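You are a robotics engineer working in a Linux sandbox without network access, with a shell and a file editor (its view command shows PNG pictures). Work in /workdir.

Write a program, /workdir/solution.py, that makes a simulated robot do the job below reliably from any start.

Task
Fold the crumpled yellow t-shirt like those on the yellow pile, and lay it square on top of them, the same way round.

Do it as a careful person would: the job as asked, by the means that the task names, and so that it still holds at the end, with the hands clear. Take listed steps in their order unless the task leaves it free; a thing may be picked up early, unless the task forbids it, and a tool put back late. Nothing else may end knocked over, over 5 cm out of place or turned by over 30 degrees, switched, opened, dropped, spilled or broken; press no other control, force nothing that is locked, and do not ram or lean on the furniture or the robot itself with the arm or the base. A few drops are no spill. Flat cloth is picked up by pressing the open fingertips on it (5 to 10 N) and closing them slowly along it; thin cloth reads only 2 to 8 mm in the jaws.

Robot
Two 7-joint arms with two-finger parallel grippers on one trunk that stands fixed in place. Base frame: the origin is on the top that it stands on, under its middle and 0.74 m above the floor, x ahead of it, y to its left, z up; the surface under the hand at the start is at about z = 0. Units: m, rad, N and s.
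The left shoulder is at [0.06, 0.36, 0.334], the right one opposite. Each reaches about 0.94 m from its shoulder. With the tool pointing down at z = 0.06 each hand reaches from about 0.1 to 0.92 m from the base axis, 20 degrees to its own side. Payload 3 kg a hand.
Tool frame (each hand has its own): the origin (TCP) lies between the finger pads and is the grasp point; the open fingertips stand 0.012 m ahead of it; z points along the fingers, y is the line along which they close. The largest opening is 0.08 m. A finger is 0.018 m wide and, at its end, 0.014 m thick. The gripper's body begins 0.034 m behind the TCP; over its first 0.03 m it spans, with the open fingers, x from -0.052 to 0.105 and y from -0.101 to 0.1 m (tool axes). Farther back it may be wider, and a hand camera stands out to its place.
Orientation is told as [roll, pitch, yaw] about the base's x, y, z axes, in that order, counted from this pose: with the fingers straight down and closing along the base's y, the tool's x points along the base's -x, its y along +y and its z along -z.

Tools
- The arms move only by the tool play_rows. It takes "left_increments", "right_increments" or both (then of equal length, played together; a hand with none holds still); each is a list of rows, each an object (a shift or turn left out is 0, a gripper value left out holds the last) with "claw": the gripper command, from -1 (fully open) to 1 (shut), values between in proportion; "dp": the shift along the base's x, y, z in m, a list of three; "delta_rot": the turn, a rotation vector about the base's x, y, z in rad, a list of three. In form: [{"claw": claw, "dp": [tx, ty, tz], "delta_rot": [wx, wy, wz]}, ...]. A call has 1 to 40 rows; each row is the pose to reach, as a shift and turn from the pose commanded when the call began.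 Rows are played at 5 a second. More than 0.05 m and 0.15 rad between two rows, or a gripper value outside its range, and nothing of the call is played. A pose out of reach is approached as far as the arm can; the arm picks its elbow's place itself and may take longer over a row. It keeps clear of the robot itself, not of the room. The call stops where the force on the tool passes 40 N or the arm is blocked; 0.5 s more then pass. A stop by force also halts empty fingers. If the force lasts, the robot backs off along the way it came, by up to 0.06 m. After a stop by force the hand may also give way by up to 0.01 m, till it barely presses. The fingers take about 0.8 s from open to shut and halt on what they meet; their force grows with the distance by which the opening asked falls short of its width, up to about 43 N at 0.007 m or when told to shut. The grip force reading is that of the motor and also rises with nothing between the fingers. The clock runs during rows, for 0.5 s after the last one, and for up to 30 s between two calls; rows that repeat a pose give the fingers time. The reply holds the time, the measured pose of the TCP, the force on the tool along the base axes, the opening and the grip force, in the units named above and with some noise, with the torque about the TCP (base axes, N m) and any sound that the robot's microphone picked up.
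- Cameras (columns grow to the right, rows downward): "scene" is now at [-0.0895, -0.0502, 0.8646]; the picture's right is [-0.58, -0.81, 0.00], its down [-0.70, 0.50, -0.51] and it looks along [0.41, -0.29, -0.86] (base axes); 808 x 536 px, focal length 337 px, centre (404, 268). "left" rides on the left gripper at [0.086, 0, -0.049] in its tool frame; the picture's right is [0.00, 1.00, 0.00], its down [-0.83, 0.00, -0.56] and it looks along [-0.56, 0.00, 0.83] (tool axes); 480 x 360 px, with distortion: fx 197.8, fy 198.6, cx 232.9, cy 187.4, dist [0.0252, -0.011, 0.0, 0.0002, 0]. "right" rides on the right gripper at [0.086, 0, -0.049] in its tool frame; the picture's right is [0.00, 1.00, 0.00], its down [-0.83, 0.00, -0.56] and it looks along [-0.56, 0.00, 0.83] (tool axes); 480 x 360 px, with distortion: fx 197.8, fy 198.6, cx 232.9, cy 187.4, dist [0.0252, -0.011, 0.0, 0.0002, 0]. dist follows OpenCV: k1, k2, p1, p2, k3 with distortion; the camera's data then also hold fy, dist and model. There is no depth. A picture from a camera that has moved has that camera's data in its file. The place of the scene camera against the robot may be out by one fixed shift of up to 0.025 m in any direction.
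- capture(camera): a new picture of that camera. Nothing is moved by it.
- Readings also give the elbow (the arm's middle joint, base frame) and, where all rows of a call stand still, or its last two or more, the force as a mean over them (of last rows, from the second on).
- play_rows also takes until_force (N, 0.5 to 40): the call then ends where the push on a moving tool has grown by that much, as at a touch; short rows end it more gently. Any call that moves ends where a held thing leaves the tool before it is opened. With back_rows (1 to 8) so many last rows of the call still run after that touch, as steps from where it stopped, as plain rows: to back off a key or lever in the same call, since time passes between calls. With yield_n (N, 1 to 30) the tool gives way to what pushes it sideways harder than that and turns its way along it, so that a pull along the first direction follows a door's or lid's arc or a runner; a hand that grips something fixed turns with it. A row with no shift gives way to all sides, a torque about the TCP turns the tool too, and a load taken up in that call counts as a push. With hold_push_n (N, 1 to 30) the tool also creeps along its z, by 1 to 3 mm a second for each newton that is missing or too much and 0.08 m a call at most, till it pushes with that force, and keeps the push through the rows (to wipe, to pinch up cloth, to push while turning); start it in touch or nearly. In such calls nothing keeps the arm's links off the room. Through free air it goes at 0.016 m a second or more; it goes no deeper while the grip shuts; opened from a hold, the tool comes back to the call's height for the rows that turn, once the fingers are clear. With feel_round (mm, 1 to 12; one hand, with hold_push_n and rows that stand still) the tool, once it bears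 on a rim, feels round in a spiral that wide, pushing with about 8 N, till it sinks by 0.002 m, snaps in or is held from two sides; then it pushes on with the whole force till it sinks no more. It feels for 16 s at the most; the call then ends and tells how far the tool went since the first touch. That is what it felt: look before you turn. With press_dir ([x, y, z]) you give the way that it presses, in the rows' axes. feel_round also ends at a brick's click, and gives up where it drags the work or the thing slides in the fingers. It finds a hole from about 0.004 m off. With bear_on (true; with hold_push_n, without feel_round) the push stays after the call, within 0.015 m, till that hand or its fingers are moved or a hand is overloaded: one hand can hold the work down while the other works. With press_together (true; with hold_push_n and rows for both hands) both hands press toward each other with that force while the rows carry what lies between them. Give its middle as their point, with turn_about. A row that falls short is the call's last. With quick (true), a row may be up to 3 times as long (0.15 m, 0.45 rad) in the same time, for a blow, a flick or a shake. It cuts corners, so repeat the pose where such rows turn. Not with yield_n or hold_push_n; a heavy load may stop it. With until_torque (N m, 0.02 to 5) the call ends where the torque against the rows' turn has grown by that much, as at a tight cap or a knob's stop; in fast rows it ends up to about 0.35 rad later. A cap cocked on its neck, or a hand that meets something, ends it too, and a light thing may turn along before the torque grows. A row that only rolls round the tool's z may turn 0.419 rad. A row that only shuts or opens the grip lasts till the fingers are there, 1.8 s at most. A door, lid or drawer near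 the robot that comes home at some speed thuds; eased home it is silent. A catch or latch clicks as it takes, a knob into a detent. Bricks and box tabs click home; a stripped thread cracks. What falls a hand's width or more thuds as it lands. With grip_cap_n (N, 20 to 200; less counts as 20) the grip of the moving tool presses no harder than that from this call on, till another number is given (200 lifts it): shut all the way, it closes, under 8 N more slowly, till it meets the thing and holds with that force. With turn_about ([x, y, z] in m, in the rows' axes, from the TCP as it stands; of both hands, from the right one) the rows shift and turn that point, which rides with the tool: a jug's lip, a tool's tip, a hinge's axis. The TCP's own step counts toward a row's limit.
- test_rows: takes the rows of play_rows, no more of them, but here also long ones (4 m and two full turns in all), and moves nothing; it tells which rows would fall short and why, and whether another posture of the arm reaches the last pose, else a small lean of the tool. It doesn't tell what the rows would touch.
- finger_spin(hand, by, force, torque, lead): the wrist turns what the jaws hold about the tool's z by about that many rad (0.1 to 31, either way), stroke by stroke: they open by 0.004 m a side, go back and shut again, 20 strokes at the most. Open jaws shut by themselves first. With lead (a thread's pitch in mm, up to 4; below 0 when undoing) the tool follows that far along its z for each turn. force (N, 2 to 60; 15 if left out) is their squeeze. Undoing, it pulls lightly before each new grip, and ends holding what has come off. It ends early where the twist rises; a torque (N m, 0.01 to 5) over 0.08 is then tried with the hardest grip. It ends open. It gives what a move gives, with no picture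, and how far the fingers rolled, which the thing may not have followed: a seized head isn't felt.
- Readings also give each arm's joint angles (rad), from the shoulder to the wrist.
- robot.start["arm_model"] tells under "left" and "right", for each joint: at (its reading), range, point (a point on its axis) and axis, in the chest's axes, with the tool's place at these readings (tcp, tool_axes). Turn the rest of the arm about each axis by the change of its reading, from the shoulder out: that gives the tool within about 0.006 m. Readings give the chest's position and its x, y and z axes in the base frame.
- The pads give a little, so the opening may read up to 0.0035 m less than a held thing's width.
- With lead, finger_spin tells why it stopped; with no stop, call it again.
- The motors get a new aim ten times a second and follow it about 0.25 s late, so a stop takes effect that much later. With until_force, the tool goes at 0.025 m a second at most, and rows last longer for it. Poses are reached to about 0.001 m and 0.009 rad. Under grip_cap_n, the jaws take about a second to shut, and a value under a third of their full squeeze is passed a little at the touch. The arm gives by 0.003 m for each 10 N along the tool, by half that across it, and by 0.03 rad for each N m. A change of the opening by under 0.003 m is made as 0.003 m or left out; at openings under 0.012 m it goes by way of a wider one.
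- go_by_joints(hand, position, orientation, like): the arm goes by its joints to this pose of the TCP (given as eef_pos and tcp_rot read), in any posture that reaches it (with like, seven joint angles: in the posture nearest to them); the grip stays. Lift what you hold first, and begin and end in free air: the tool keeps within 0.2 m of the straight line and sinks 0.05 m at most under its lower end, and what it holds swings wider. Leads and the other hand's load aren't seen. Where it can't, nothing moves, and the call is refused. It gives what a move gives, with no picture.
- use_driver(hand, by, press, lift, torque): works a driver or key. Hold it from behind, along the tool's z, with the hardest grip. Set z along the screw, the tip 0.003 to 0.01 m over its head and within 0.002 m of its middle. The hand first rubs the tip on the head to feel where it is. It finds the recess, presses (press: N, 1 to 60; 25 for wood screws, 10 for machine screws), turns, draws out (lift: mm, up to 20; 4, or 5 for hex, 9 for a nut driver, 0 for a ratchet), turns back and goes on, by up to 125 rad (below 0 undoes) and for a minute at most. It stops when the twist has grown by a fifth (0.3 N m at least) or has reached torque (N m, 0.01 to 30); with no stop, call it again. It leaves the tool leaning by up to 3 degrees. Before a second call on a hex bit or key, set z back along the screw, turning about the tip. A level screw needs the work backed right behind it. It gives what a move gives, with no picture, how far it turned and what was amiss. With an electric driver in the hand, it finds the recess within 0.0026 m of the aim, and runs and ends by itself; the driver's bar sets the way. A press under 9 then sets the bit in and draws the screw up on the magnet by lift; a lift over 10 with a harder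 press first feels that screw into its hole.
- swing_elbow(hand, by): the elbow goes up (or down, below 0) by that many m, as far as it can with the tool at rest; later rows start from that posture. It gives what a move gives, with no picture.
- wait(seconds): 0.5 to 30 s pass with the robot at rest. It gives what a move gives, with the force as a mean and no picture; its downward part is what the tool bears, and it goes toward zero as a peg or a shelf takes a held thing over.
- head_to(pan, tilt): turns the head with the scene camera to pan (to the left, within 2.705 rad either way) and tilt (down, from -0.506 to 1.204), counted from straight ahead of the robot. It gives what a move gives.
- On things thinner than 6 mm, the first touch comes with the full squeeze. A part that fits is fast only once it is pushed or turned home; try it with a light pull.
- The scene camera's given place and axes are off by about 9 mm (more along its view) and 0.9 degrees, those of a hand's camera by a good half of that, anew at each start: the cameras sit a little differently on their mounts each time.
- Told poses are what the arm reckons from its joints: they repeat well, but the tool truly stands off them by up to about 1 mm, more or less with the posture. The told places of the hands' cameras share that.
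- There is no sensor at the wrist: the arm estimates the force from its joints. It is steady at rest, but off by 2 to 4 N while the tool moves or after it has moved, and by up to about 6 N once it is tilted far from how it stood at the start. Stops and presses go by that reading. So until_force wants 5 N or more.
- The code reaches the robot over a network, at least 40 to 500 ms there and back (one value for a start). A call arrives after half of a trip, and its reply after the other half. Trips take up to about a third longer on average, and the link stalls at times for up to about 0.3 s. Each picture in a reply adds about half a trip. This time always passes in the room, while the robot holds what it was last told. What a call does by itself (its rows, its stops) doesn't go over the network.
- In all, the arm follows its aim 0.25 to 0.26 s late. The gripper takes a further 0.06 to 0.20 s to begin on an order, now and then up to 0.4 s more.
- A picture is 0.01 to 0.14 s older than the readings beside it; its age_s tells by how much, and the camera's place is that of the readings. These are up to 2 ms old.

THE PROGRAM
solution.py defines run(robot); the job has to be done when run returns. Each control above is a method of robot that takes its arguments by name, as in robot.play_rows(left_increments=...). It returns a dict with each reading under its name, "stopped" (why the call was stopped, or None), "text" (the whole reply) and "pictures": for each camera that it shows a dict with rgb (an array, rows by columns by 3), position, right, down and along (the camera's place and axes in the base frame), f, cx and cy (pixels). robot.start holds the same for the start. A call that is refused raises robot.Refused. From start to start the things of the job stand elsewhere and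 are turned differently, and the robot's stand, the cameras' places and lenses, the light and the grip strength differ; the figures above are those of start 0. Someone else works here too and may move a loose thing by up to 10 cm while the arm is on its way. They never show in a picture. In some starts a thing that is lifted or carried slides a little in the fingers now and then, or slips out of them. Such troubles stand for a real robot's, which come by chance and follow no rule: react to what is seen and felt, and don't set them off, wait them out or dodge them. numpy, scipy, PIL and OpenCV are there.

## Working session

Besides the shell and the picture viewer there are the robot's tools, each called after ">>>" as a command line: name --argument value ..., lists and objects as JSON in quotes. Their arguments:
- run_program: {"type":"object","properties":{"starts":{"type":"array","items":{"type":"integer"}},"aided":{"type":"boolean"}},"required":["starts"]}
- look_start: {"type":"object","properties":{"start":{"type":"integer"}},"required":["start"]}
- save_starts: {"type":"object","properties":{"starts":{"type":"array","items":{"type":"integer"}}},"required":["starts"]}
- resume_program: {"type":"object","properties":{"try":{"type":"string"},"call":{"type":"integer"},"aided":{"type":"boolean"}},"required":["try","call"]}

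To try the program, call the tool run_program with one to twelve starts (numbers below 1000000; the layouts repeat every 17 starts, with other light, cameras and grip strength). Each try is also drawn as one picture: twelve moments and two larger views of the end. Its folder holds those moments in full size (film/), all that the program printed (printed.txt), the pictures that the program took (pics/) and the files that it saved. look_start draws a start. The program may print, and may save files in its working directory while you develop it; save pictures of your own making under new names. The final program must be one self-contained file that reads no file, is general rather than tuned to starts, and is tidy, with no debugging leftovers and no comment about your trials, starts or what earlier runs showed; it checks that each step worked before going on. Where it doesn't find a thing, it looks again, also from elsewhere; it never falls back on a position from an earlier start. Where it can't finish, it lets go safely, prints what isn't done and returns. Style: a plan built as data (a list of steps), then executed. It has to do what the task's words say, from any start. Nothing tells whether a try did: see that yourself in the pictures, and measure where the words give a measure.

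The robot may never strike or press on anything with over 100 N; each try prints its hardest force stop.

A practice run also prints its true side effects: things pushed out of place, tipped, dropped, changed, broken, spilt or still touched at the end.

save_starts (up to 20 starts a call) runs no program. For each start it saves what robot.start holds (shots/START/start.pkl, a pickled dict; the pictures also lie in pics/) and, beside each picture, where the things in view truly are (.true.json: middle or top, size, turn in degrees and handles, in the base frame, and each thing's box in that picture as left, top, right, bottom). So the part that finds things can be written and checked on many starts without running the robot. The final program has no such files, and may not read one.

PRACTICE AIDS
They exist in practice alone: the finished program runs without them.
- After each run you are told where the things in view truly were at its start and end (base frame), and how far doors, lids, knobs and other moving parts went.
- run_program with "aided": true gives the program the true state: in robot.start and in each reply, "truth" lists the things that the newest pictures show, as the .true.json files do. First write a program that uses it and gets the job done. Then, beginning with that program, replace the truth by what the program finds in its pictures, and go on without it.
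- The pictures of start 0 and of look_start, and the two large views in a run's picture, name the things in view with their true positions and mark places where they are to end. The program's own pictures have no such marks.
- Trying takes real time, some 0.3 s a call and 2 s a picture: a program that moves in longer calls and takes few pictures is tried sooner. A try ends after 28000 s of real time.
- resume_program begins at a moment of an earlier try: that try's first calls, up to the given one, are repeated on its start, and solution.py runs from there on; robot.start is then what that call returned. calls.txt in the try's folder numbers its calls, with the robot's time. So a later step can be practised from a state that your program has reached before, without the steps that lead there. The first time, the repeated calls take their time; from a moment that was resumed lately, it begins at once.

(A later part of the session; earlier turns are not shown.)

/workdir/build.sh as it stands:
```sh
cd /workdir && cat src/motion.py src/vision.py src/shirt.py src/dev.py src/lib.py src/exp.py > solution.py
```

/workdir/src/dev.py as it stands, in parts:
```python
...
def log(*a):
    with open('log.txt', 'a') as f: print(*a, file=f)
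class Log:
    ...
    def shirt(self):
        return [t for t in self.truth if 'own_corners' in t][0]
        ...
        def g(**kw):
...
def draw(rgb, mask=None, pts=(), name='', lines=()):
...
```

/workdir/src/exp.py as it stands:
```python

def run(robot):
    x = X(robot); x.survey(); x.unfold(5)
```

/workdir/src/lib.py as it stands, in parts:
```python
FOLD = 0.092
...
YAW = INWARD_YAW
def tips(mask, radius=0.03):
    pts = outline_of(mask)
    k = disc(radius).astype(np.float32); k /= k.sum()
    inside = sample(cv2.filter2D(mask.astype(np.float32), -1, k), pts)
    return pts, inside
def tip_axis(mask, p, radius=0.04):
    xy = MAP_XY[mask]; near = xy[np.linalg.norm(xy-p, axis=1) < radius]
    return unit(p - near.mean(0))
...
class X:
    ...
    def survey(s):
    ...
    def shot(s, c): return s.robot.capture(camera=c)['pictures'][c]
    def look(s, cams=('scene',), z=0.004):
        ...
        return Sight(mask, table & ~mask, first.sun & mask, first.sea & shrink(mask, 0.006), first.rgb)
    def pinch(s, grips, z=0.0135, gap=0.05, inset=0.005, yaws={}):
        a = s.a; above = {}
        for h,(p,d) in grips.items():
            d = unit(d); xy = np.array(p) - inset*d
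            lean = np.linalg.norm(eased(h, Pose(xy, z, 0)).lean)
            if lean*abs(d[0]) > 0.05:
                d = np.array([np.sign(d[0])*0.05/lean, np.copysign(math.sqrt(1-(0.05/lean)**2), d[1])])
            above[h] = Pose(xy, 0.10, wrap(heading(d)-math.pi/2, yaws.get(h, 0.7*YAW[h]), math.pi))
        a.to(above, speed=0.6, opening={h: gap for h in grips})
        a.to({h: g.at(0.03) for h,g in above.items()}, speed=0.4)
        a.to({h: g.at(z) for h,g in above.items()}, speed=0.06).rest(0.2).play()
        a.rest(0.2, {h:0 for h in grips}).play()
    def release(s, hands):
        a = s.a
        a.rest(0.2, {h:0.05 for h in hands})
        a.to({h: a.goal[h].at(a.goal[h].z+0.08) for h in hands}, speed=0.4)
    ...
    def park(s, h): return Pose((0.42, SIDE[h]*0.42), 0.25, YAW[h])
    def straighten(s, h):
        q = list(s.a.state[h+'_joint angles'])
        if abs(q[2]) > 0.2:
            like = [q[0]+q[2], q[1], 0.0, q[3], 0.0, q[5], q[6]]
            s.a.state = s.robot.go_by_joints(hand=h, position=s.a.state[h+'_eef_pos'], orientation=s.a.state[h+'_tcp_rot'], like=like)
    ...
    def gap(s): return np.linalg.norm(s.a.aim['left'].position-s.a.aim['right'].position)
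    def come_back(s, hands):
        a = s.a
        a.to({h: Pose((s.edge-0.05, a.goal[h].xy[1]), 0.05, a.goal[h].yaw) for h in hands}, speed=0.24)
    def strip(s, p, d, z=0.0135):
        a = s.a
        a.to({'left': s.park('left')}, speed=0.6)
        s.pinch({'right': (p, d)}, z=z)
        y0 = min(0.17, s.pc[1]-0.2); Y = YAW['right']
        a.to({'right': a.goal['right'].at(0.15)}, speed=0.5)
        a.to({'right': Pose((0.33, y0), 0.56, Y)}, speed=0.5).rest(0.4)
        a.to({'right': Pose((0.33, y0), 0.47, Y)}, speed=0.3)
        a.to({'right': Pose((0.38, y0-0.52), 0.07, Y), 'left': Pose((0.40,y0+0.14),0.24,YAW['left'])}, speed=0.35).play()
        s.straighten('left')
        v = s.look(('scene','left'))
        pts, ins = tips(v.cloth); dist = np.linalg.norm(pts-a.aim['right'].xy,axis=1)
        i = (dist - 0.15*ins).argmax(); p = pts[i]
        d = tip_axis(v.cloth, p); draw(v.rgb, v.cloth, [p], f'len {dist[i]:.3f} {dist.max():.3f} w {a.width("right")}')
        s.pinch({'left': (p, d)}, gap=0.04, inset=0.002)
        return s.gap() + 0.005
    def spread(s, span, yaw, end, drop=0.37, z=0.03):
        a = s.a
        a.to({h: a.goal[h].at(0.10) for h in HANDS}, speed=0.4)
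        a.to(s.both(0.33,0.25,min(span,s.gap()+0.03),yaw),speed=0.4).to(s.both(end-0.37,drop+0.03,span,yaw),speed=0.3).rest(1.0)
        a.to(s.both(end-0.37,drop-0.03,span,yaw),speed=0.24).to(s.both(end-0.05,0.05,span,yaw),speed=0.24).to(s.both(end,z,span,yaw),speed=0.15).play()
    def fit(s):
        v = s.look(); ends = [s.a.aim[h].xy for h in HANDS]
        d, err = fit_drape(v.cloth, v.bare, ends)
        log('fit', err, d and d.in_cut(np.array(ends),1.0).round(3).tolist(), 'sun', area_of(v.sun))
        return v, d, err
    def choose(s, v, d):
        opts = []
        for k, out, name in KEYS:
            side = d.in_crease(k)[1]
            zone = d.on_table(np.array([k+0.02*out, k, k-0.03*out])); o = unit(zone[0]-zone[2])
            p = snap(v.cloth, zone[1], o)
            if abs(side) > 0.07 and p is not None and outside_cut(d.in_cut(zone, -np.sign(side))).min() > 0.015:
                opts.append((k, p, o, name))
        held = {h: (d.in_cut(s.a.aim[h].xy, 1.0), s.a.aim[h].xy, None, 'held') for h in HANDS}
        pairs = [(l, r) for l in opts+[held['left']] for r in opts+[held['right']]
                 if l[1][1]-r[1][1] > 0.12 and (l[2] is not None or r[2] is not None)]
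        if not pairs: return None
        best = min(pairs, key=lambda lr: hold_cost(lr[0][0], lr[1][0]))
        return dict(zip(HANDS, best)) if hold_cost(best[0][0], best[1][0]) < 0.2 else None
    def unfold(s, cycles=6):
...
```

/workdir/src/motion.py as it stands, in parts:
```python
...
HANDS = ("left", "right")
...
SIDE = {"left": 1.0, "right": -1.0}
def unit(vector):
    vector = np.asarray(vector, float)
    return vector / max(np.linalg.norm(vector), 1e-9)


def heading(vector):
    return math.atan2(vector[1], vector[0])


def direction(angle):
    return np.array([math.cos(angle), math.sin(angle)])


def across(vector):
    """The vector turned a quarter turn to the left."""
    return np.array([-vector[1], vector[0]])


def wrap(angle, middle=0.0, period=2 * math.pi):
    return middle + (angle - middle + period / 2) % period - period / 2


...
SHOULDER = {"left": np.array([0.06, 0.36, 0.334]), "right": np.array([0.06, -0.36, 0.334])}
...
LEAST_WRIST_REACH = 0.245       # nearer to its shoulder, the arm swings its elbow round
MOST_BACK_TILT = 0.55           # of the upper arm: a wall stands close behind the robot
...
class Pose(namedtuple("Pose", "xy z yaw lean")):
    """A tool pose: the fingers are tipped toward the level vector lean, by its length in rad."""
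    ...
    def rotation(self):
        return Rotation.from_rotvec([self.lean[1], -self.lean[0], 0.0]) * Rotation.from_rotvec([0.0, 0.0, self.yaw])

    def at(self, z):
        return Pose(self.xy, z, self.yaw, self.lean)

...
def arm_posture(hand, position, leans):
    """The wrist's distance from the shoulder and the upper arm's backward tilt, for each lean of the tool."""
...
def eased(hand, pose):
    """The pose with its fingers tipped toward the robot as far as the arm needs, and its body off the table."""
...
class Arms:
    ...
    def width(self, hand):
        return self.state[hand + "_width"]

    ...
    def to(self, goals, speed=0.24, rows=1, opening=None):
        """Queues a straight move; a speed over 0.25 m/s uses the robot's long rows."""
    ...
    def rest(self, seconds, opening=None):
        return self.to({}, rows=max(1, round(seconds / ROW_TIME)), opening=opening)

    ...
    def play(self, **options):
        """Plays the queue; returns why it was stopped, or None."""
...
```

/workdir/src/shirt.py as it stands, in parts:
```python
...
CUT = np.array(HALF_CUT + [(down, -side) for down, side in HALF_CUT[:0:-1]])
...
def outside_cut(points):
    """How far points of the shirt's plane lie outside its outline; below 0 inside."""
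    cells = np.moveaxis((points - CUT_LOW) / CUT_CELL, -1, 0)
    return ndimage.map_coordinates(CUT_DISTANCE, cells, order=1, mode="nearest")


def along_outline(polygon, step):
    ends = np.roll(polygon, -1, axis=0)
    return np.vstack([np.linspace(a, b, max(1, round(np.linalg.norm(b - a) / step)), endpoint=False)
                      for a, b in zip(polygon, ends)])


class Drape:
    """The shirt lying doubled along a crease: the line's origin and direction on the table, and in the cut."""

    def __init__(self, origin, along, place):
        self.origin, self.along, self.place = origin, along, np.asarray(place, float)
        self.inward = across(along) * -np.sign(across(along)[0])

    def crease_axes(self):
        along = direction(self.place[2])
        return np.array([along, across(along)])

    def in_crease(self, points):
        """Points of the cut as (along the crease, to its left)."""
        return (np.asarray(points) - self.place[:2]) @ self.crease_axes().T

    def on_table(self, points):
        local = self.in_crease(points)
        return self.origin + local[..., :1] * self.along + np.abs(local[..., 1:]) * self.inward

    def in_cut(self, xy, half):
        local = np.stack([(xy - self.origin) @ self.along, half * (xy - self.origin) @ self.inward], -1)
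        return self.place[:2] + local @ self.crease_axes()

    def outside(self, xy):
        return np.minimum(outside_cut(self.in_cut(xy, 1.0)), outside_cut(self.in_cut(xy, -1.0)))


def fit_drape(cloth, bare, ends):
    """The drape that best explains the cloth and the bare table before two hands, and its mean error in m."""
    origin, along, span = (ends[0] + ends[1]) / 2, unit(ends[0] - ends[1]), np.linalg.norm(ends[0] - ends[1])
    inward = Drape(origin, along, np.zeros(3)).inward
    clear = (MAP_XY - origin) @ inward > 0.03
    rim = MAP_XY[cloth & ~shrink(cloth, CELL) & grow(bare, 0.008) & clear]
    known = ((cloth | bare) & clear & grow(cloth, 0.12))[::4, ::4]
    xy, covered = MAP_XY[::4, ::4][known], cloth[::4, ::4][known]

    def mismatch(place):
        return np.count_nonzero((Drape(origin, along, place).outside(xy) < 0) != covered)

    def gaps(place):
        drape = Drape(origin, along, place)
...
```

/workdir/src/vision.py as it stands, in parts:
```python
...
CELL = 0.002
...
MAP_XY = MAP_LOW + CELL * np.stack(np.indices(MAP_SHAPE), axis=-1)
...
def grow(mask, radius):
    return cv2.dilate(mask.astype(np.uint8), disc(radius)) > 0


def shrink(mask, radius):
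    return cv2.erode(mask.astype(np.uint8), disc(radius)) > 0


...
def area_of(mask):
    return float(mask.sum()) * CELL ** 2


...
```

View /workdir/start0/pics/000_scene.png

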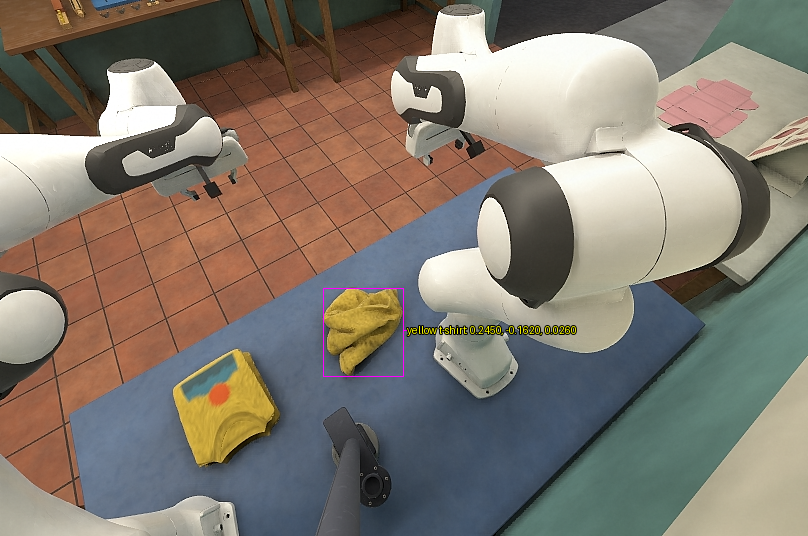

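View /workdir/pics/o.png

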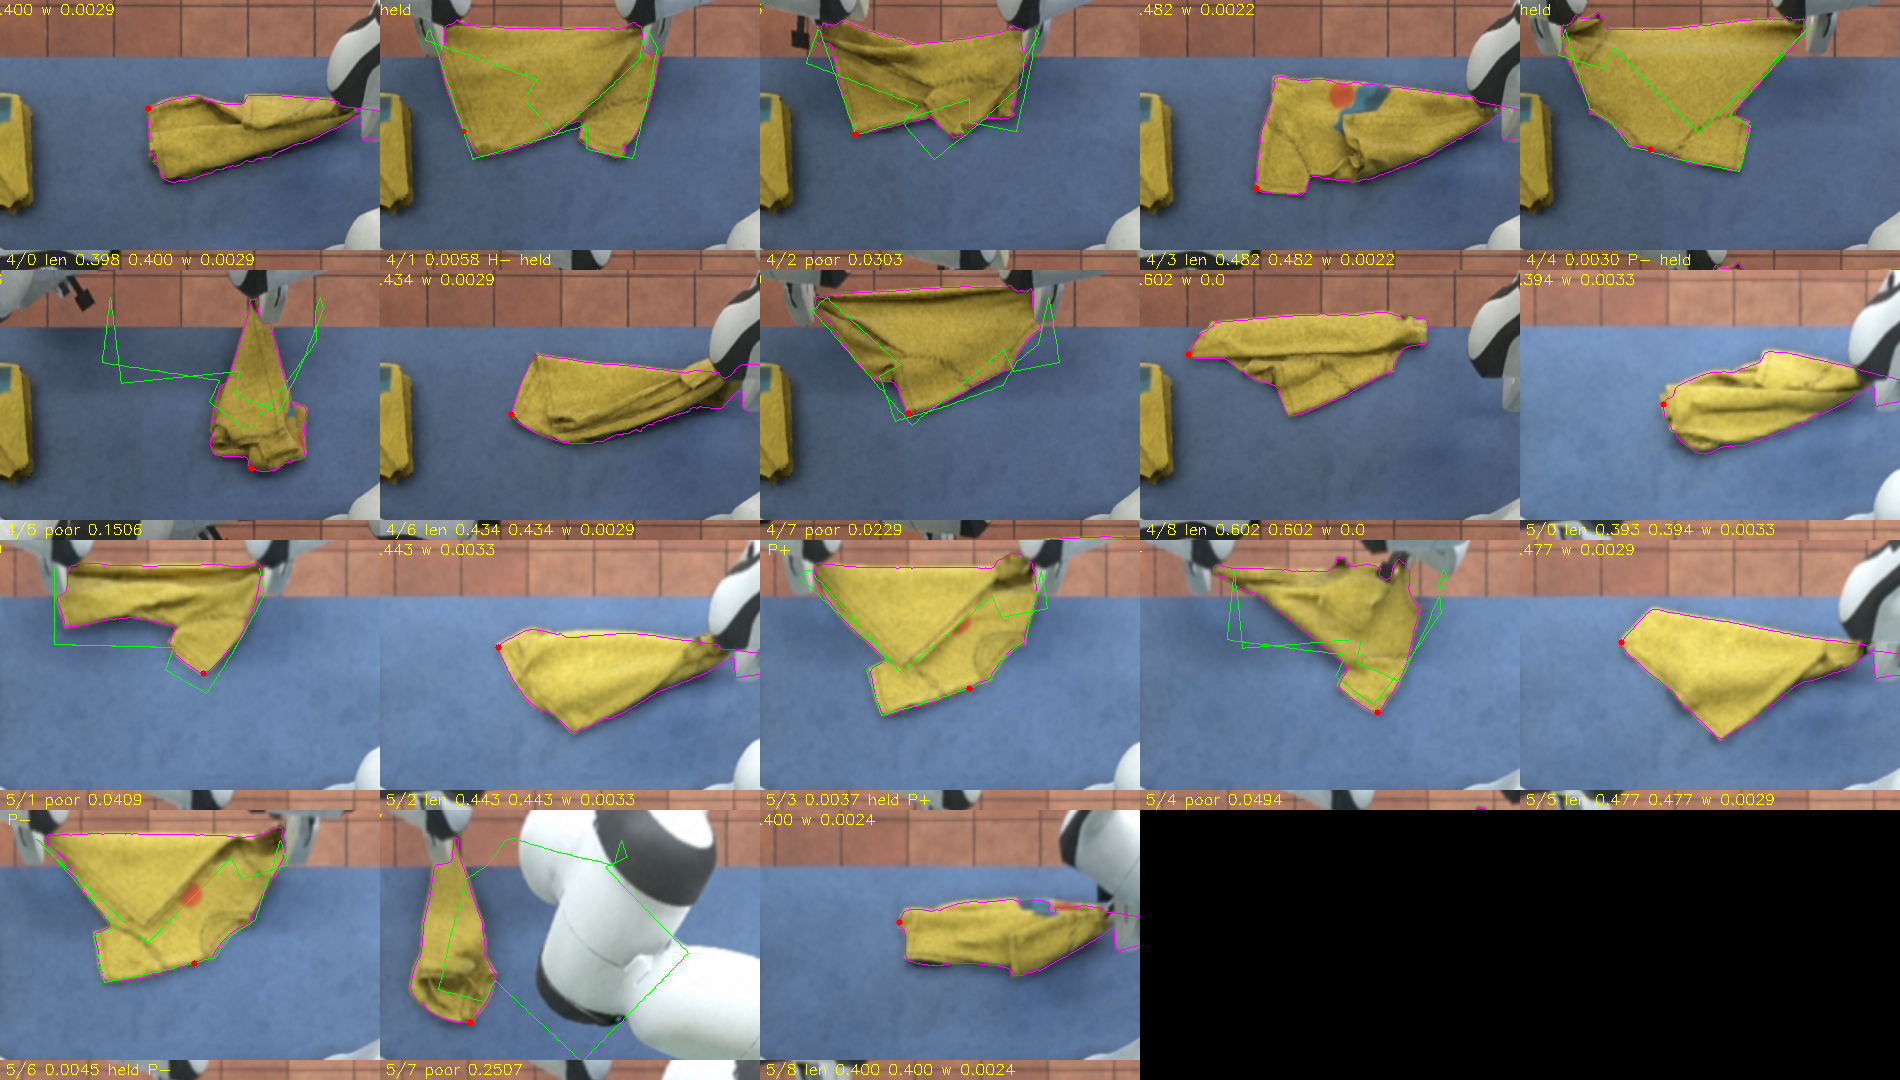

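View /workdir/runs/010_start4/film.png

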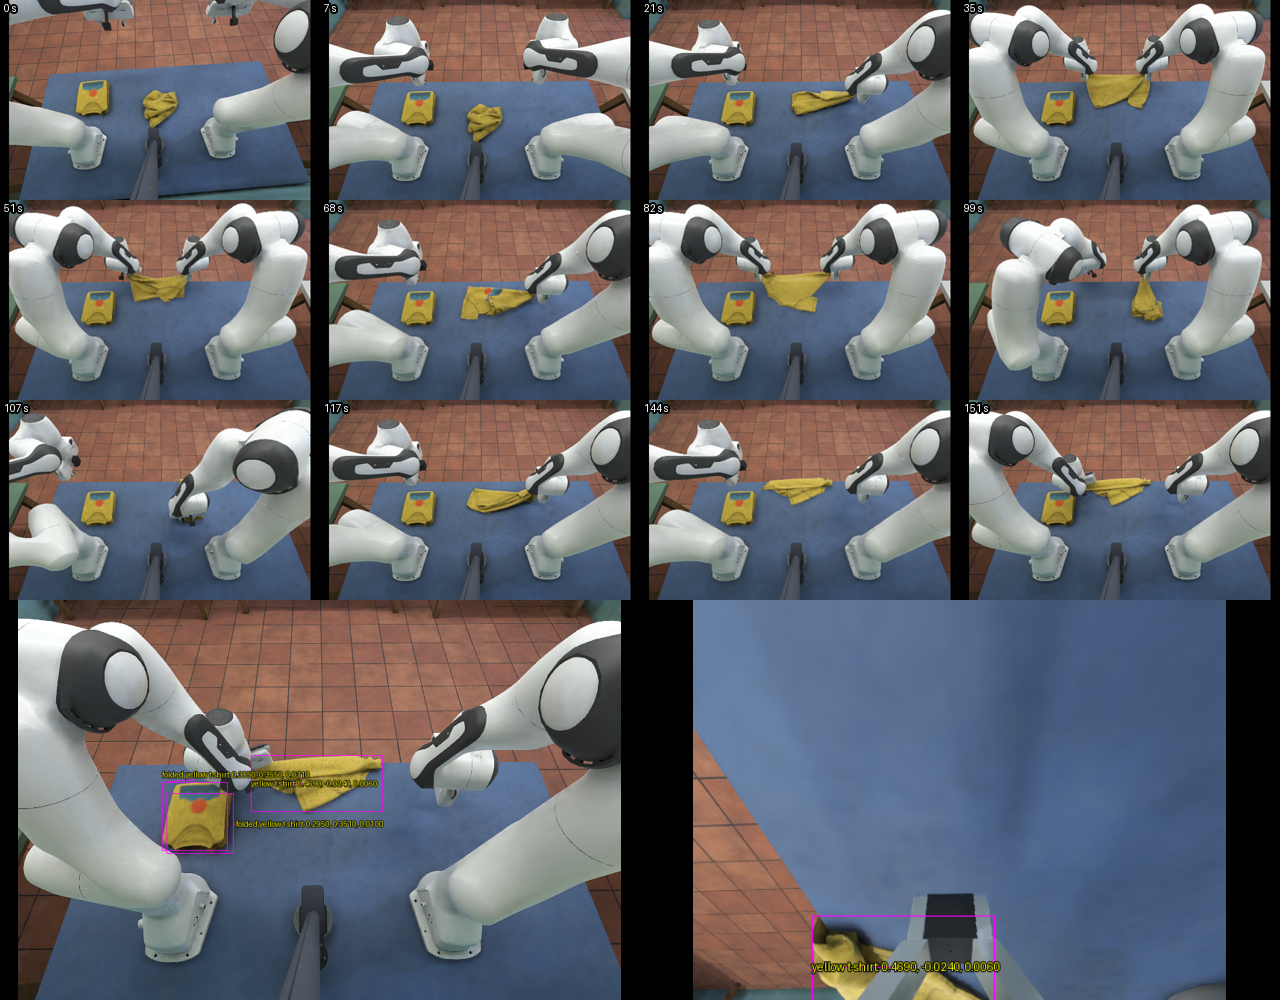

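```bash
cd /workdir && python3 - <<'E'
import re,glob,ast
for f in sorted(glob.glob('runs/0[01][08]_*/log.txt')):
    L=open(f).read().split('\n'); print(f)
    prev={}
    for l in L:
        m=re.match(r'\s+([lr]) (\[.*?\]) (\[.*?\]) F(\[.*?\]) w(\S+) g(\S+)',l)
        if m:
            h=m[1]; p=eval(m[2]); r=eval(m[3]); F=eval(m[4]); w=float(m[5])
            if p[2]<0.02 and w<0.02 and h in prev and prev[h][3]>0.03:
                q=prev[h]; print('  ',h,p,[round(x,2) for x in r],'z before',q[0][2],'Fz before',q[2][2],'gap',q[3],'-> Fz',F[2],'w',w,'g',m[6])
            prev[h]=(p,r,F,w)
E
sed -n 1,60p runs/010_start5/calls.txt
```

```text
runs/008_start0/log.txt
runs/008_start10/log.txt
   r [0.3125, -0.135, 0.0167] [0.0, -0.01, 0.37] z before 0.0165 Fz before 7.7 gap 0.0502 -> Fz 6.6 w 0.003 g 42.2
   l [0.3695, 0.0659, 0.0179] [-0.01, -0.0, -0.56] z before 0.0178 Fz before 9.9 gap 0.0502 -> Fz 11.5 w 0.0034 g 42.9
   r [0.3786, -0.1139, 0.0171] [0.01, -0.0, 0.26] z before 0.0169 Fz before 7.7 gap 0.0498 -> Fz 8.9 w 0.003 g 42.5
   r [0.3124, 0.0884, 0.0134] [0.0, 0.0, 1.25] z before 0.0134 Fz before 0.5 gap 0.0498 -> Fz 0.5 w 0.0 g 30.8
runs/008_start16/log.txt
   r [0.2841, 0.1072, 0.0171] [0.0, -0.0, 0.41] z before 0.0172 Fz before 4.0 gap 0.0499 -> Fz 3.9 w 0.0033 g 27.8
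   l [0.368, 0.0747, 0.0167] [0.0, -0.0, -0.6] z before 0.0168 Fz before 12.4 gap 0.0502 -> Fz 8.3 w 0.0035 g 27.6
   r [0.3818, -0.1391, 0.0146] [0.0, 0.0, 0.43] z before 0.0144 Fz before 4.3 gap 0.0495 -> Fz 3.4 w 0.0026 g 28.4
   r [0.2527, 0.1135, 0.0145] [-0.0, -0.0, 1.01] z before 0.0148 Fz before 3.5 gap 0.0504 -> Fz 4.0 w 0.0035 g 6.2
runs/008_start4/log.txt
   r [0.3073, -0.1414, 0.0172] [0.0, -0.0, 1.04] z before 0.0169 Fz before 7.8 gap 0.0497 -> Fz 7.8 w 0.0029 g 30.1
   l [0.3095, 0.0625, 0.0173] [-0.01, -0.0, 0.14] z before 0.017 Fz before 10.2 gap 0.0497 -> Fz 7.5 w 0.0032 g 29.9
   r [0.2724, -0.0663, 0.0148] [0.01, -0.0, -0.08] z before 0.0152 Fz before 5.2 gap 0.0497 -> Fz 5.7 w 0.0025 g 29.9
   l [0.376, 0.0964, 0.015] [0.0, 0.0, -0.36] z before 0.0151 Fz before 4.3 gap 0.05 -> Fz 6.5 w 0.0029 g 29.3
   r [0.437, -0.1472, 0.0147] [0.0, -0.0, 0.55] z before 0.0145 Fz before 4.7 gap 0.05 -> Fz 4.2 w 0.0029 g 29.4
   r [0.2423, 0.0996, 0.0146] [-0.01, -0.0, 1.07] z before 0.0146 Fz before 4.4 gap 0.05 -> Fz 3.7 w 0.0029 g 30.3
runs/008_start5/log.txt
   r [0.2594, -0.0243, 0.0171] [0.01, -0.01, 0.21] z before 0.0171 Fz before 5.8 gap 0.0499 -> Fz 5.6 w 0.0034 g 21.9
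   l [0.375, 0.0677, 0.0152] [-0.01, -0.01, -0.78] z before 0.0153 Fz before 4.6 gap 0.0499 -> Fz 6.1 w 0.0037 g 21.9
   r [0.4302, -0.0956, 0.0162] [0.01, -0.01, 0.39] z before 0.0159 Fz before 10.2 gap 0.0498 -> Fz 8.7 w 0.0039 g 22.3
   l [0.2741, 0.0437, 0.0171] [0.01, -0.0, -2.96] z before 0.0173 Fz before 10.3 gap 0.0493 -> Fz 10.7 w 0.0037 g 21.9
   r [0.447, -0.0746, 0.0165] [0.0, -0.0, 0.31] z before 0.0163 Fz before 7.8 gap 0.0501 -> Fz 6.3 w 0.0037 g 22.4
   l [0.355, -0.0442, 0.0138] [0.0, -0.0, -1.76] z before 0.0139 Fz before 1.2 gap 0.0499 -> Fz 1.3 w 0.0 g 17.4
runs/008_start9/log.txt
   l [0.1438, 0.997, 0.0134] [0.0, 0.0, -2.23] z before 0.0133 Fz before 2.0 gap 0.0501 -> Fz 1.9 w 0.0 g 32.3
runs/010_start0/log.txt
   r [0.2778, -0.2947, 0.019] [0.05, 0.41, 0.13] z before 0.0174 Fz before 16.6 gap 0.05 -> Fz 4.3 w 0.0052 g 6.3
   l [0.4291, -0.1235, 0.017] [-0.0, 0.0, -0.69] z before 0.0169 Fz before 8.5 gap 0.04 -> Fz 7.4 w 0.0015 g 43.1
   l [0.3026, 0.0096, 0.0146] [-0.01, -0.0, 0.44] z before 0.0144 Fz before 4.1 gap 0.04 -> Fz 3.7 w 0.0019 g 42.8
   r [0.323, -0.1751, 0.0145] [-0.0, -0.0, 1.39] z before 0.0145 Fz before 4.7 gap 0.0496 -> Fz 5.0 w 0.0033 g 10.8
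   l [0.2708, -0.0811, 0.0144] [0.01, 0.0, -2.67] z before 0.0146 Fz before 3.7 gap 0.0396 -> Fz 3.8 w 0.0026 g 43.4
   r [0.2738, -0.21, 0.0171] [-0.05, 0.28, -0.19] z before 0.0174 Fz before 5.4 gap 0.0396 -> Fz 2.5 w 0.0 g 33.0
   r [0.1628, -0.0358, 0.0191] [-0.02, -0.01, 1.88] z before 0.0189 Fz before 14.8 gap 0.0496 -> Fz 16.5 w 0.0041 g 26.2
   l [0.3113, -0.0868, 0.0153] [-0.0, -0.0, -0.23] z before 0.0154 Fz before 7.2 gap 0.0403 -> Fz 7.5 w 0.0022 g 43.0
   r [0.2958, -0.0792, 0.0149] [-0.01, -0.01, 1.32] z before 0.0144 Fz before 3.5 gap 0.05 -> Fz 3.5 w 0.003 g 43.0
   l [0.2946, -0.0881, 0.0167] [-0.01, 0.0, 0.17] z before 0.0166 Fz before 9.0 gap 0.0403 -> Fz 9.0 w 0.0033 g 42.9
runs/010_start10/log.txt
   r [0.313, -0.1353, 0.017] [0.01, -0.01, 0.37] z before 0.0169 Fz before 6.0 gap 0.0502 -> Fz 7.0 w 0.003 g 42.9
   l [0.3959, 0.0204, 0.0161] [-0.01, -0.0, -0.31] z before 0.0159 Fz before 6.4 gap 0.0399 -> Fz 6.4 w 0.0023 g 43.3
   l [0.3495, 0.1459, 0.0144] [-0.0, -0.01, 0.36] z before 0.0144 Fz before 1.8 gap 0.0403 -> Fz 2.0 w 0.0 g 29.6
   r [0.2372, -0.0804, 0.0148] [0.0, 0.0, 0.36] z before 0.0147 Fz before 4.0 gap 0.0502 -> Fz 4.6 w 0.0023 g 43.0
   l [0.3262, 0.0744, 0.0151] [0.0, 0.0, -2.49] z before 0.0149 Fz before 3.0 gap 0.0403 -> Fz 2.4 w 0.0023 g 42.8
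   r [0.2983, -0.1204, 0.0148] [-0.01, 0.0, 2.27] z before 0.0148 Fz before 4.3 gap 0.0498 -> Fz 4.5 w 0.0023 g 42.9
   l [0.4167, 0.0938, 0.0146] [-0.01, -0.01, -0.09] z before 0.0145 Fz before 2.4 gap 0.0403 -> Fz 1.8 w 0.0019 g 43.0
   r [0.2512, -0.1, 0.0134] [0.0, -0.0, -1.56] z before 0.0134 Fz before 0.6 gap 0.0399 -> Fz 0.7 w 0.0 g 33.2
   r [0.1945, 0.1058, 0.0148] [-0.01, 0.0, 1.88] z before 0.0149 Fz before 5.9 gap 0.0494 -> Fz 4.2 w 0.003 g 42.5
   l [0.3637, 0.0681, 0.0155] [-0.01, -0.01, 0.45] z before 0.0157 Fz before 4.9 gap 0.0399 -> Fz 4.7 w 0.0023 g 43.4
runs/010_start16/log.txt
   r [0.2838, 0.1073, 0.0172] [0.0, -0.0, 0.42] z before 0.0171 Fz before 4.6 gap 0.0502 -> Fz 4.7 w 0.0035 g 28.1
   l [0.3952, 0.0398, 0.0157] [0.0, 0.0, -0.57] z before 0.0156 Fz before 6.2 gap 0.04 -> Fz 6.7 w 0.0026 g 27.9
   l [0.3414, 0.1512, 0.014] [0.0, 0.01, 0.35] z before 0.0141 Fz before 1.1 gap 0.0396 -> Fz 1.0 w 0.0 g 21.5
   r [0.4781, -0.2325, 0.013] [-0.0, 0.0, -0.15] z before 0.013 Fz before 0.3 gap 0.0398 -> Fz 0.4 w 0.0 g 21.9
runs/010_start4/log.txt
   r [0.3073, -0.1412, 0.0172] [0.0, -0.0, 1.02] z before 0.017 Fz before 8.9 gap 0.05 -> Fz 8.1 w 0.0032 g 30.0
   l [0.4011, 0.0298, 0.015] [0.0, 0.0, -0.61] z before 0.0148 Fz before 3.7 gap 0.04 -> Fz 2.0 w 0.0029 g 29.7
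   l [0.3587, 0.1594, 0.015] [-0.01, -0.0, 0.31] z before 0.0148 Fz before 4.6 gap 0.0396 -> Fz 5.7 w 0.0011 g 29.9
   r [0.3543, 0.1361, 0.0145] [-0.0, 0.0, 1.04] z before 0.0144 Fz before 3.6 gap 0.05 -> Fz 3.4 w 0.0022 g 29.8
   l [0.2438, 0.0934, 0.0149] [0.01, 0.0, -2.5] z before 0.0147 Fz before 4.8 gap 0.0396 -> Fz 4.0 w 0.0025 g 30.1
   l [0.322, 0.0671, 0.0132] [0.0, 0.0, 1.31] z before 0.0132 Fz before 0.0 gap 0.0396 -> Fz -0.2 w 0.0 g 23.8
   l [0.331, 0.0629, 0.015] [0.0, -0.0, 0.27] z before 0.0148 Fz before 3.7 gap 0.0396 -> Fz 2.8 w 0.0022 g 29.7
   l [0.4511, 0.2287, 0.0154] [-0.0, -0.01, 0.41] z before 0.0153 Fz before 5.2 gap 0.04 -> Fz 4.9 w 0.0025 g 30.5
runs/010_start5/log.txt
   r [0.2591, -0.0245, 0.0174] [0.01, -0.0, 0.23] z before 0.0174 Fz before 7.1 gap 0.0499 -> Fz 7.0 w 0.0034 g 21.8
   l [0.3499, 0.0371, 0.0185] [-0.01, -0.01, -0.29] z before 0.0185 Fz before 12.8 gap 0.0398 -> Fz 12.3 w 0.0043 g 21.6
   r [0.3577, -0.0774, 0.0155] [-0.01, -0.0, 1.64] z before 0.0154 Fz before 5.4 gap 0.0496 -> Fz 5.8 w 0.0034 g 22.0
   l [0.4036, 0.0898, 0.015] [-0.01, -0.0, -0.28] z before 0.015 Fz before 4.7 gap 0.0404 -> Fz 4.5 w 0.0029 g 21.9
   r [0.3255, -0.0879, 0.0147] [0.0, 0.0, -1.23] z before 0.0145 Fz before 4.0 gap 0.0398 -> Fz 3.1 w 0.0024 g 22.0
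   r [0.2789, -0.1451, 0.0146] [-0.01, -0.0, 1.83] z before 0.0148 Fz before 2.8 gap 0.0504 -> Fz 3.2 w 0.003 g 21.6
   l [0.4141, 0.123, 0.0152] [-0.01, -0.0, -0.08] z before 0.0147 Fz before 4.2 gap 0.0404 -> Fz 3.4 w 0.003 g 22.4
   r [0.3157, -0.0588, 0.0146] [0.01, 0.0, -1.32] z before 0.0148 Fz before 3.5 gap 0.0398 -> Fz 6.2 w 0.0 g 17.4
   r [0.1989, 0.1511, 0.0154] [-0.01, -0.0, 2.02] z before 0.0149 Fz before 3.2 gap 0.0503 -> Fz 4.4 w 0.003 g 21.8
   l [0.3942, 0.0458, 0.0185] [-0.01, -0.01, -0.12] z before 0.0179 Fz before 11.4 gap 0.04 -> Fz 10.8 w 0.0025 g 22.8
runs/010_start9/log.txt
   r [0.3498, -0.1493, 0.0168] [0.0, -0.0, 0.62] z before 0.0166 Fz before 6.6 gap 0.0501 -> Fz 5.2 w 0.003 g 43.4
   l [0.4076, 0.0264, 0.015] [-0.01, 0.0, -0.26] z before 0.015 Fz before 5.4 gap 0.0399 -> Fz 5.3 w 0.0027 g 43.0
   l [0.3653, 0.1613, 0.0132] [0.0, 0.0, 0.31] z before 0.0133 Fz before 1.6 gap 0.0405 -> Fz 1.5 w 0.0 g 30.5
   l [0.4633, 0.0278, 0.0168] [-0.01, -0.01, -0.36] z before 0.0168 Fz before 9.6 gap 0.0402 -> Fz 9.9 w 0.0021 g 42.9
   r [0.3206, -0.0211, 0.0147] [-0.01, 0.0, 1.3] z before 0.0145 Fz before 1.9 gap 0.0495 -> Fz 3.0 w 0.0024 g 42.8
   l [0.2639, 0.0692, 0.0167] [0.01, 0.0, -2.52] z before 0.0166 Fz before 8.4 gap 0.0399 -> Fz 9.9 w 0.0024 g 42.8
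   r [0.3454, -0.1159, 0.014] [-0.01, 0.0, -0.56] z before 0.014 Fz before -2.3 gap 0.0396 -> Fz -2.5 w 0.0 g 32.8
   r [0.2544, 0.0735, 0.0156] [-0.02, 0.0, 2.67] z before 0.0161 Fz before 4.3 gap 0.0501 -> Fz 2.6 w 0.003 g 43.3
   l [0.2282, 0.0366, 0.0159] [0.01, -0.0, -1.97] z before 0.0158 Fz before 7.1 gap 0.0402 -> Fz 8.5 w 0.0021 g 43.4
1 1.3 s head_to
2 3.0 s play_rows
3 3.1 s capture
4 3.3 s capture
5 6.1 s play_rows
6 6.2 s capture
7 6.5 s capture
8 6.7 s capture
9 8.1 s capture
10 8.3 s capture
11 8.6 s capture
12 11.9 s play_rows
13 13.6 s play_rows
14 19.2 s play_rows
15 19.4 s capture
16 19.7 s capture
17 22.4 s play_rows
18 23.7 s play_rows
19 32.4 s play_rows
20 32.6 s capture
21 37.6 s play_rows
22 39.2 s play_rows
23 44.5 s play_rows
24 44.7 s capture
25 45.0 s capture
26 47.6 s play_rows
27 48.9 s play_rows
28 57.6 s play_rows
29 57.7 s capture
30 64.5 s play_rows
31 65.7 s play_rows
32 73.8 s play_rows
33 74.0 s capture
34 81.3 s play_rows
35 82.8 s play_rows
36 89.0 s play_rows
37 89.1 s capture
38 89.6 s capture
39 92.4 s play_rows
40 93.7 s play_rows
41 102.3 s play_rows
42 103.2 s play_rows
43 103.3 s capture
44 109.7 s play_rows
45 111.0 s play_rows
46 120.5 s play_rows
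47 120.6 s capture
48 127.4 s play_rows
49 128.7 s play_rows
50 134.2 s play_rows
51 134.3 s capture
52 134.6 s capture
53 137.5 s play_rows
54 138.8 s play_rows
```

```bash
cd /workdir && cp src/lib.py src/lib_old.py && python3 - <<'E'
s=open('src/shirt.py').read()
i=s.index('class Drape:')
s=s[:i]+'''class Drape:
    """The shirt lying doubled: its crease as (x, y, heading) on the table and as (down, across, heading) in the cut.

    On the table the cloth lies to the left of the crease."""

    def __init__(self, values):
        self.values = np.asarray(values, float)
        self.table_axes, self.cut_axes = (np.array([direction(angle), across(direction(angle))]) for angle in self.values[2::3])

    def in_crease(self, points):
        """Points of the cut as (along the crease, to its left)."""
        return (np.asarray(points) - self.values[3:5]) @ self.cut_axes.T

    def on_table(self, points):
        local = self.in_crease(points)
        return self.values[:2] + np.stack([local[..., 0], np.abs(local[..., 1])], -1) @ self.table_axes

    def in_cut(self, xy, half):
        return self.values[3:5] + ((xy - self.values[:2]) @ self.table_axes.T * [1.0, half]) @ self.cut_axes

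    def outside(self, xy):
        within = np.minimum(outside_cut(self.in_cut(xy, 1.0)), outside_cut(self.in_cut(xy, -1.0)))
        return np.maximum(within, (self.values[:2] - xy) @ self.table_axes[1])


def fit_drape(cloth, bare, ends):
    """The drape with its crease near two points that best explains cloth and bare table, and its mean error in m."""
    middle, along, span = (ends[0] + ends[1]) / 2, unit(ends[0] - ends[1]), np.linalg.norm(ends[0] - ends[1])
    along = along * np.sign((MAP_XY[cloth].mean(0) - middle) @ across(along))
    rim = MAP_XY[cloth & ~shrink(cloth, CELL) & grow(bare, 0.008)]
    known = ((cloth | bare) & grow(cloth, 0.12))[::4, ::4]
    xy, covered = MAP_XY[::4, ::4][known], cloth[::4, ::4][known]

    def drape_for(values):
        return Drape([*(middle + values[0] * across(along)), heading(along) + values[1], *values[2:]])

    def mismatch(values):
        return np.count_nonzero((drape_for(values).outside(xy) < 0) != covered)

    def gaps(values):
        drape = drape_for(values)
        outside = drape.outside(xy)
        return np.concatenate([drape.outside(rim), np.where((outside < 0) != covered, outside, 0.0)])

    edge = along_outline(CUT, 0.02)
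    guesses = [np.array([0.0, 0.0, *((a + b) / 2), heading(a - b) + turn])
               for a in edge[edge[:, 1] >= 0] for b in edge for turn in (0.0, math.pi)
               if -0.005 < np.linalg.norm(a - b) - span < 0.06]
    if not guesses or len(rim) < 50:
        return None, math.inf
    best = min((optimize.least_squares(gaps, guess, loss="soft_l1", f_scale=0.004, x_scale=[1, 5, 1, 1, 5], max_nfev=25)
                for guess in sorted(guesses, key=mismatch)[:8]), key=lambda result: result.cost)
    return drape_for(best.x), float(np.abs(best.fun).sum() / len(rim))
'''
open('src/shirt.py','w').write(s)

s=open('src/lib.py').read()
i=s.index('    def pinch(s, grips'); j=s.index('    def release(s')
s=s[:i]+'''    def grip_pose(s, h, xy, closing, near_yaw):
        """lean about the closing line only"""
        d = unit(closing); side = across(d); side = side*np.sign(side @ (SHOULDER[h][:2]-xy))
        leans = np.outer(np.arange(0,0.66,0.01), side)
        reach, tilt = arm_posture(h, np.append(xy,0.02), leans)
        cramp = np.maximum(0.0, np.maximum(LEAST_WRIST_REACH - reach, 0.3 * (tilt - MOST_BACK_TILT)))
        return Pose(xy, 0.10, wrap(heading(d)-math.pi/2, near_yaw, math.pi), leans[cramp.argmin()])
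    def pinch(s, grips, z=0.0125, gap=0.05, yaws={}):
        a = s.a
        above = {h: s.grip_pose(h, np.array(p), d, yaws.get(h, 0.7*YAW[h])) for h,(p,d) in grips.items()}
        a.to(above, speed=0.6, opening={h: gap for h in grips})
        low = {}
        for h, g in above.items():
            e = eased(h, g.at(z))
            tip = e.rotation.apply([[x,y,-0.012] for x in (.009,-.009) for y in (gap/2+.007,-gap/2-.007)])[:,2].min()
            low[h] = g.at(z-0.012-tip)
        a.to({h: g.at(g.z+0.02) for h,g in low.items()}, speed=0.4)
        a.to(low, speed=0.04).rest(0.2).play()
        a.rest(0.2, {h:0 for h in grips}).play()
        return all(a.width(h) > 0.0006 for h in grips)
'''+s[j:]
i=s.index('    def come_back(s')
s=s[:i]+'''    def strip(s, p, d, z=0.0135):
        a = s.a
        a.to({'left': s.park('left')}, speed=0.6)
        s.pinch({'right': (p-0.005*d, d)}, z=z)
        y0 = min(0.17, s.pc[1]-0.2); Y = YAW['right']
        a.to({'right': a.goal['right'].at(0.15)}, speed=0.5)
        a.to({'right': Pose((0.33, y0), 0.56, Y)}, speed=0.5).rest(0.4)
        a.to({'right': Pose((0.33, y0), 0.47, Y)}, speed=0.3)
        a.to({'right': Pose((0.38, y0-0.52), 0.07, Y), 'left': Pose((0.40,y0+0.14),0.24,YAW['left'])}, speed=0.35).play()
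        s.straighten('left')
        v = s.look(('scene','left'))
        pts, ins = tips(v.cloth); dist = np.linalg.norm(pts-a.aim['right'].xy,axis=1)
        i = (dist - 0.15*ins).argmax(); p = pts[i]
        d = tip_axis(v.cloth, p); draw(v.rgb, v.cloth, [p], f'len {dist[i]:.3f} {dist.max():.3f} w {a.width("right")}')
        s.pinch({'left': (p-0.004*d, d)}, gap=0.04)
        return s.gap()
    def spread(s, span, depth=0.30):
        a = s.a
        def both(x, z, span, lean=0.0): return {h: Pose((x, s.yc+SIDE[h]*span/2), z, YAW[h], (0, SIDE[h]*lean)) for h in HANDS}
        a.to({h: a.goal[h].at(0.10) for h in HANDS}, speed=0.4)
        a.to(both(s.edge-0.08, 0.38, span), speed=0.4).rest(0.6).play()
        pic = s.shot('scene')
        a.to(both(s.edge+0.08, 0.33, span), speed=0.3).to(both(s.edge+0.08, 0.05, span), speed=0.3).rest(0.4)
        a.to(both(s.edge-0.15, 0.035, span), speed=0.15).to(both(s.edge-depth, 0.025, span, 0.3), speed=0.12).rest(0.2).play()
        s.shot('scene')
        ends = [a.aim[h].xy for h in HANDS]
        a.rest(0.2, {h: 0.04 for h in HANDS})
        a.to({h: a.goal[h].at(0.10) for h in HANDS}, speed=0.24)
        s.clear()
        return ends
    def clear(s):
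        s.a.to({h: Pose((0.40, s.yc+SIDE[h]*0.30), 0.26, YAW[h]) for h in HANDS}, speed=0.5).play()
        for h in HANDS: s.straighten(h)
    def fit(s, ends):
        v = s.look(); on = MAP_XY[...,0] < s.edge-0.006
        d, err = fit_drape(v.cloth & (on | grow(v.cloth & on, 0.02)), v.bare & on, ends)
        log('fit', err, d and d.in_cut(np.array(ends),1.0).round(3).tolist(), 'sun', area_of(v.sun), 'sea', area_of(v.sea))
        return v, d, err
    def fold_line(s, d):
        best = None
        for side in (1,-1):
            k = np.array([[0.42-0.012, side*FOLD],[0.021+0.014, side*FOLD]])
            loc = d.in_crease(k)[:,1]
            if loc[0]*loc[1] <= 0 or np.abs(loc).min() < 0.04: continue
            xy = d.on_table(k); free = outside_cut(d.in_cut(xy, -np.sign(loc[0]))).min()
            if best is None or free > best[0]: best = (free, xy)
        return best
    def unfold(s, cycles=6):
        a = s.a
        v = s.look(('scene','left','right'), 0.01)
        pts, ins = tips(v.cloth); p = pts[ins.argmin()]
        span = s.strip(p, tip_axis(v.cloth,p), 0.015)
        for k in range(cycles):
            ends = s.spread(span)
            v, d, err = s.fit(ends)
            line = [d.on_table(along_outline(CUT,0.01))] if d else []
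            pick = s.fold_line(d) if err < 0.014 else None
            log('pick', pick)
            if pick is None or pick[0] < 0.012:
                pts, ins = tips(v.cloth); i = (np.minimum(pts[:,0], s.edge-0.03) - 0.3*ins).argmax(); p = pts[i]
                draw(v.rgb, v.cloth, [p], f'poor {err:.4f}', line)
                if k < cycles-1: span = s.strip(p-0.015*tip_axis(v.cloth,p), tip_axis(v.cloth,p))
                continue
            xy = pick[1][np.argsort(-pick[1][:,1])]
            draw(v.rgb, v.cloth, xy, f'{err:.4f} free {pick[0]:.3f}', line)
            if k == cycles-1: break
            along = unit(xy[0]-xy[1]); turn = heading(along) - math.pi/2
            s.pinch({h: (p, across(along)) for h, p in zip(HANDS, xy)}, gap=0.04, yaws={h: YAW[h]+turn for h in HANDS})
            span = np.linalg.norm(xy[0]-xy[1])
'''
open('src/lib.py','w').write(s)
open('src/exp.py','w').write('''
def run(robot):
    x = X(robot); x.survey(); x.unfold(3)
''')
E
sh build.sh && python3 tools/fake.py 010_start5 && cat /tmp/fake_start5/log.txt | grep -E "fit|pick"
```

```text
ok clock 71.60000000000002
fit 0.01779719035944599 [[0.16, 0.318], [-0.042, -0.02]] sun 0.000424 sea 0.0
pick None
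fit 0.05521308952608893 [[0.317, 0.21], [-0.048, 0.207]] sun 0.0 sea 0.0
pick None
fit 0.05148297785017046 [[0.206, -0.358], [0.31, 0.034]] sun 9.6e-05 sea 0.000652
pick None
```

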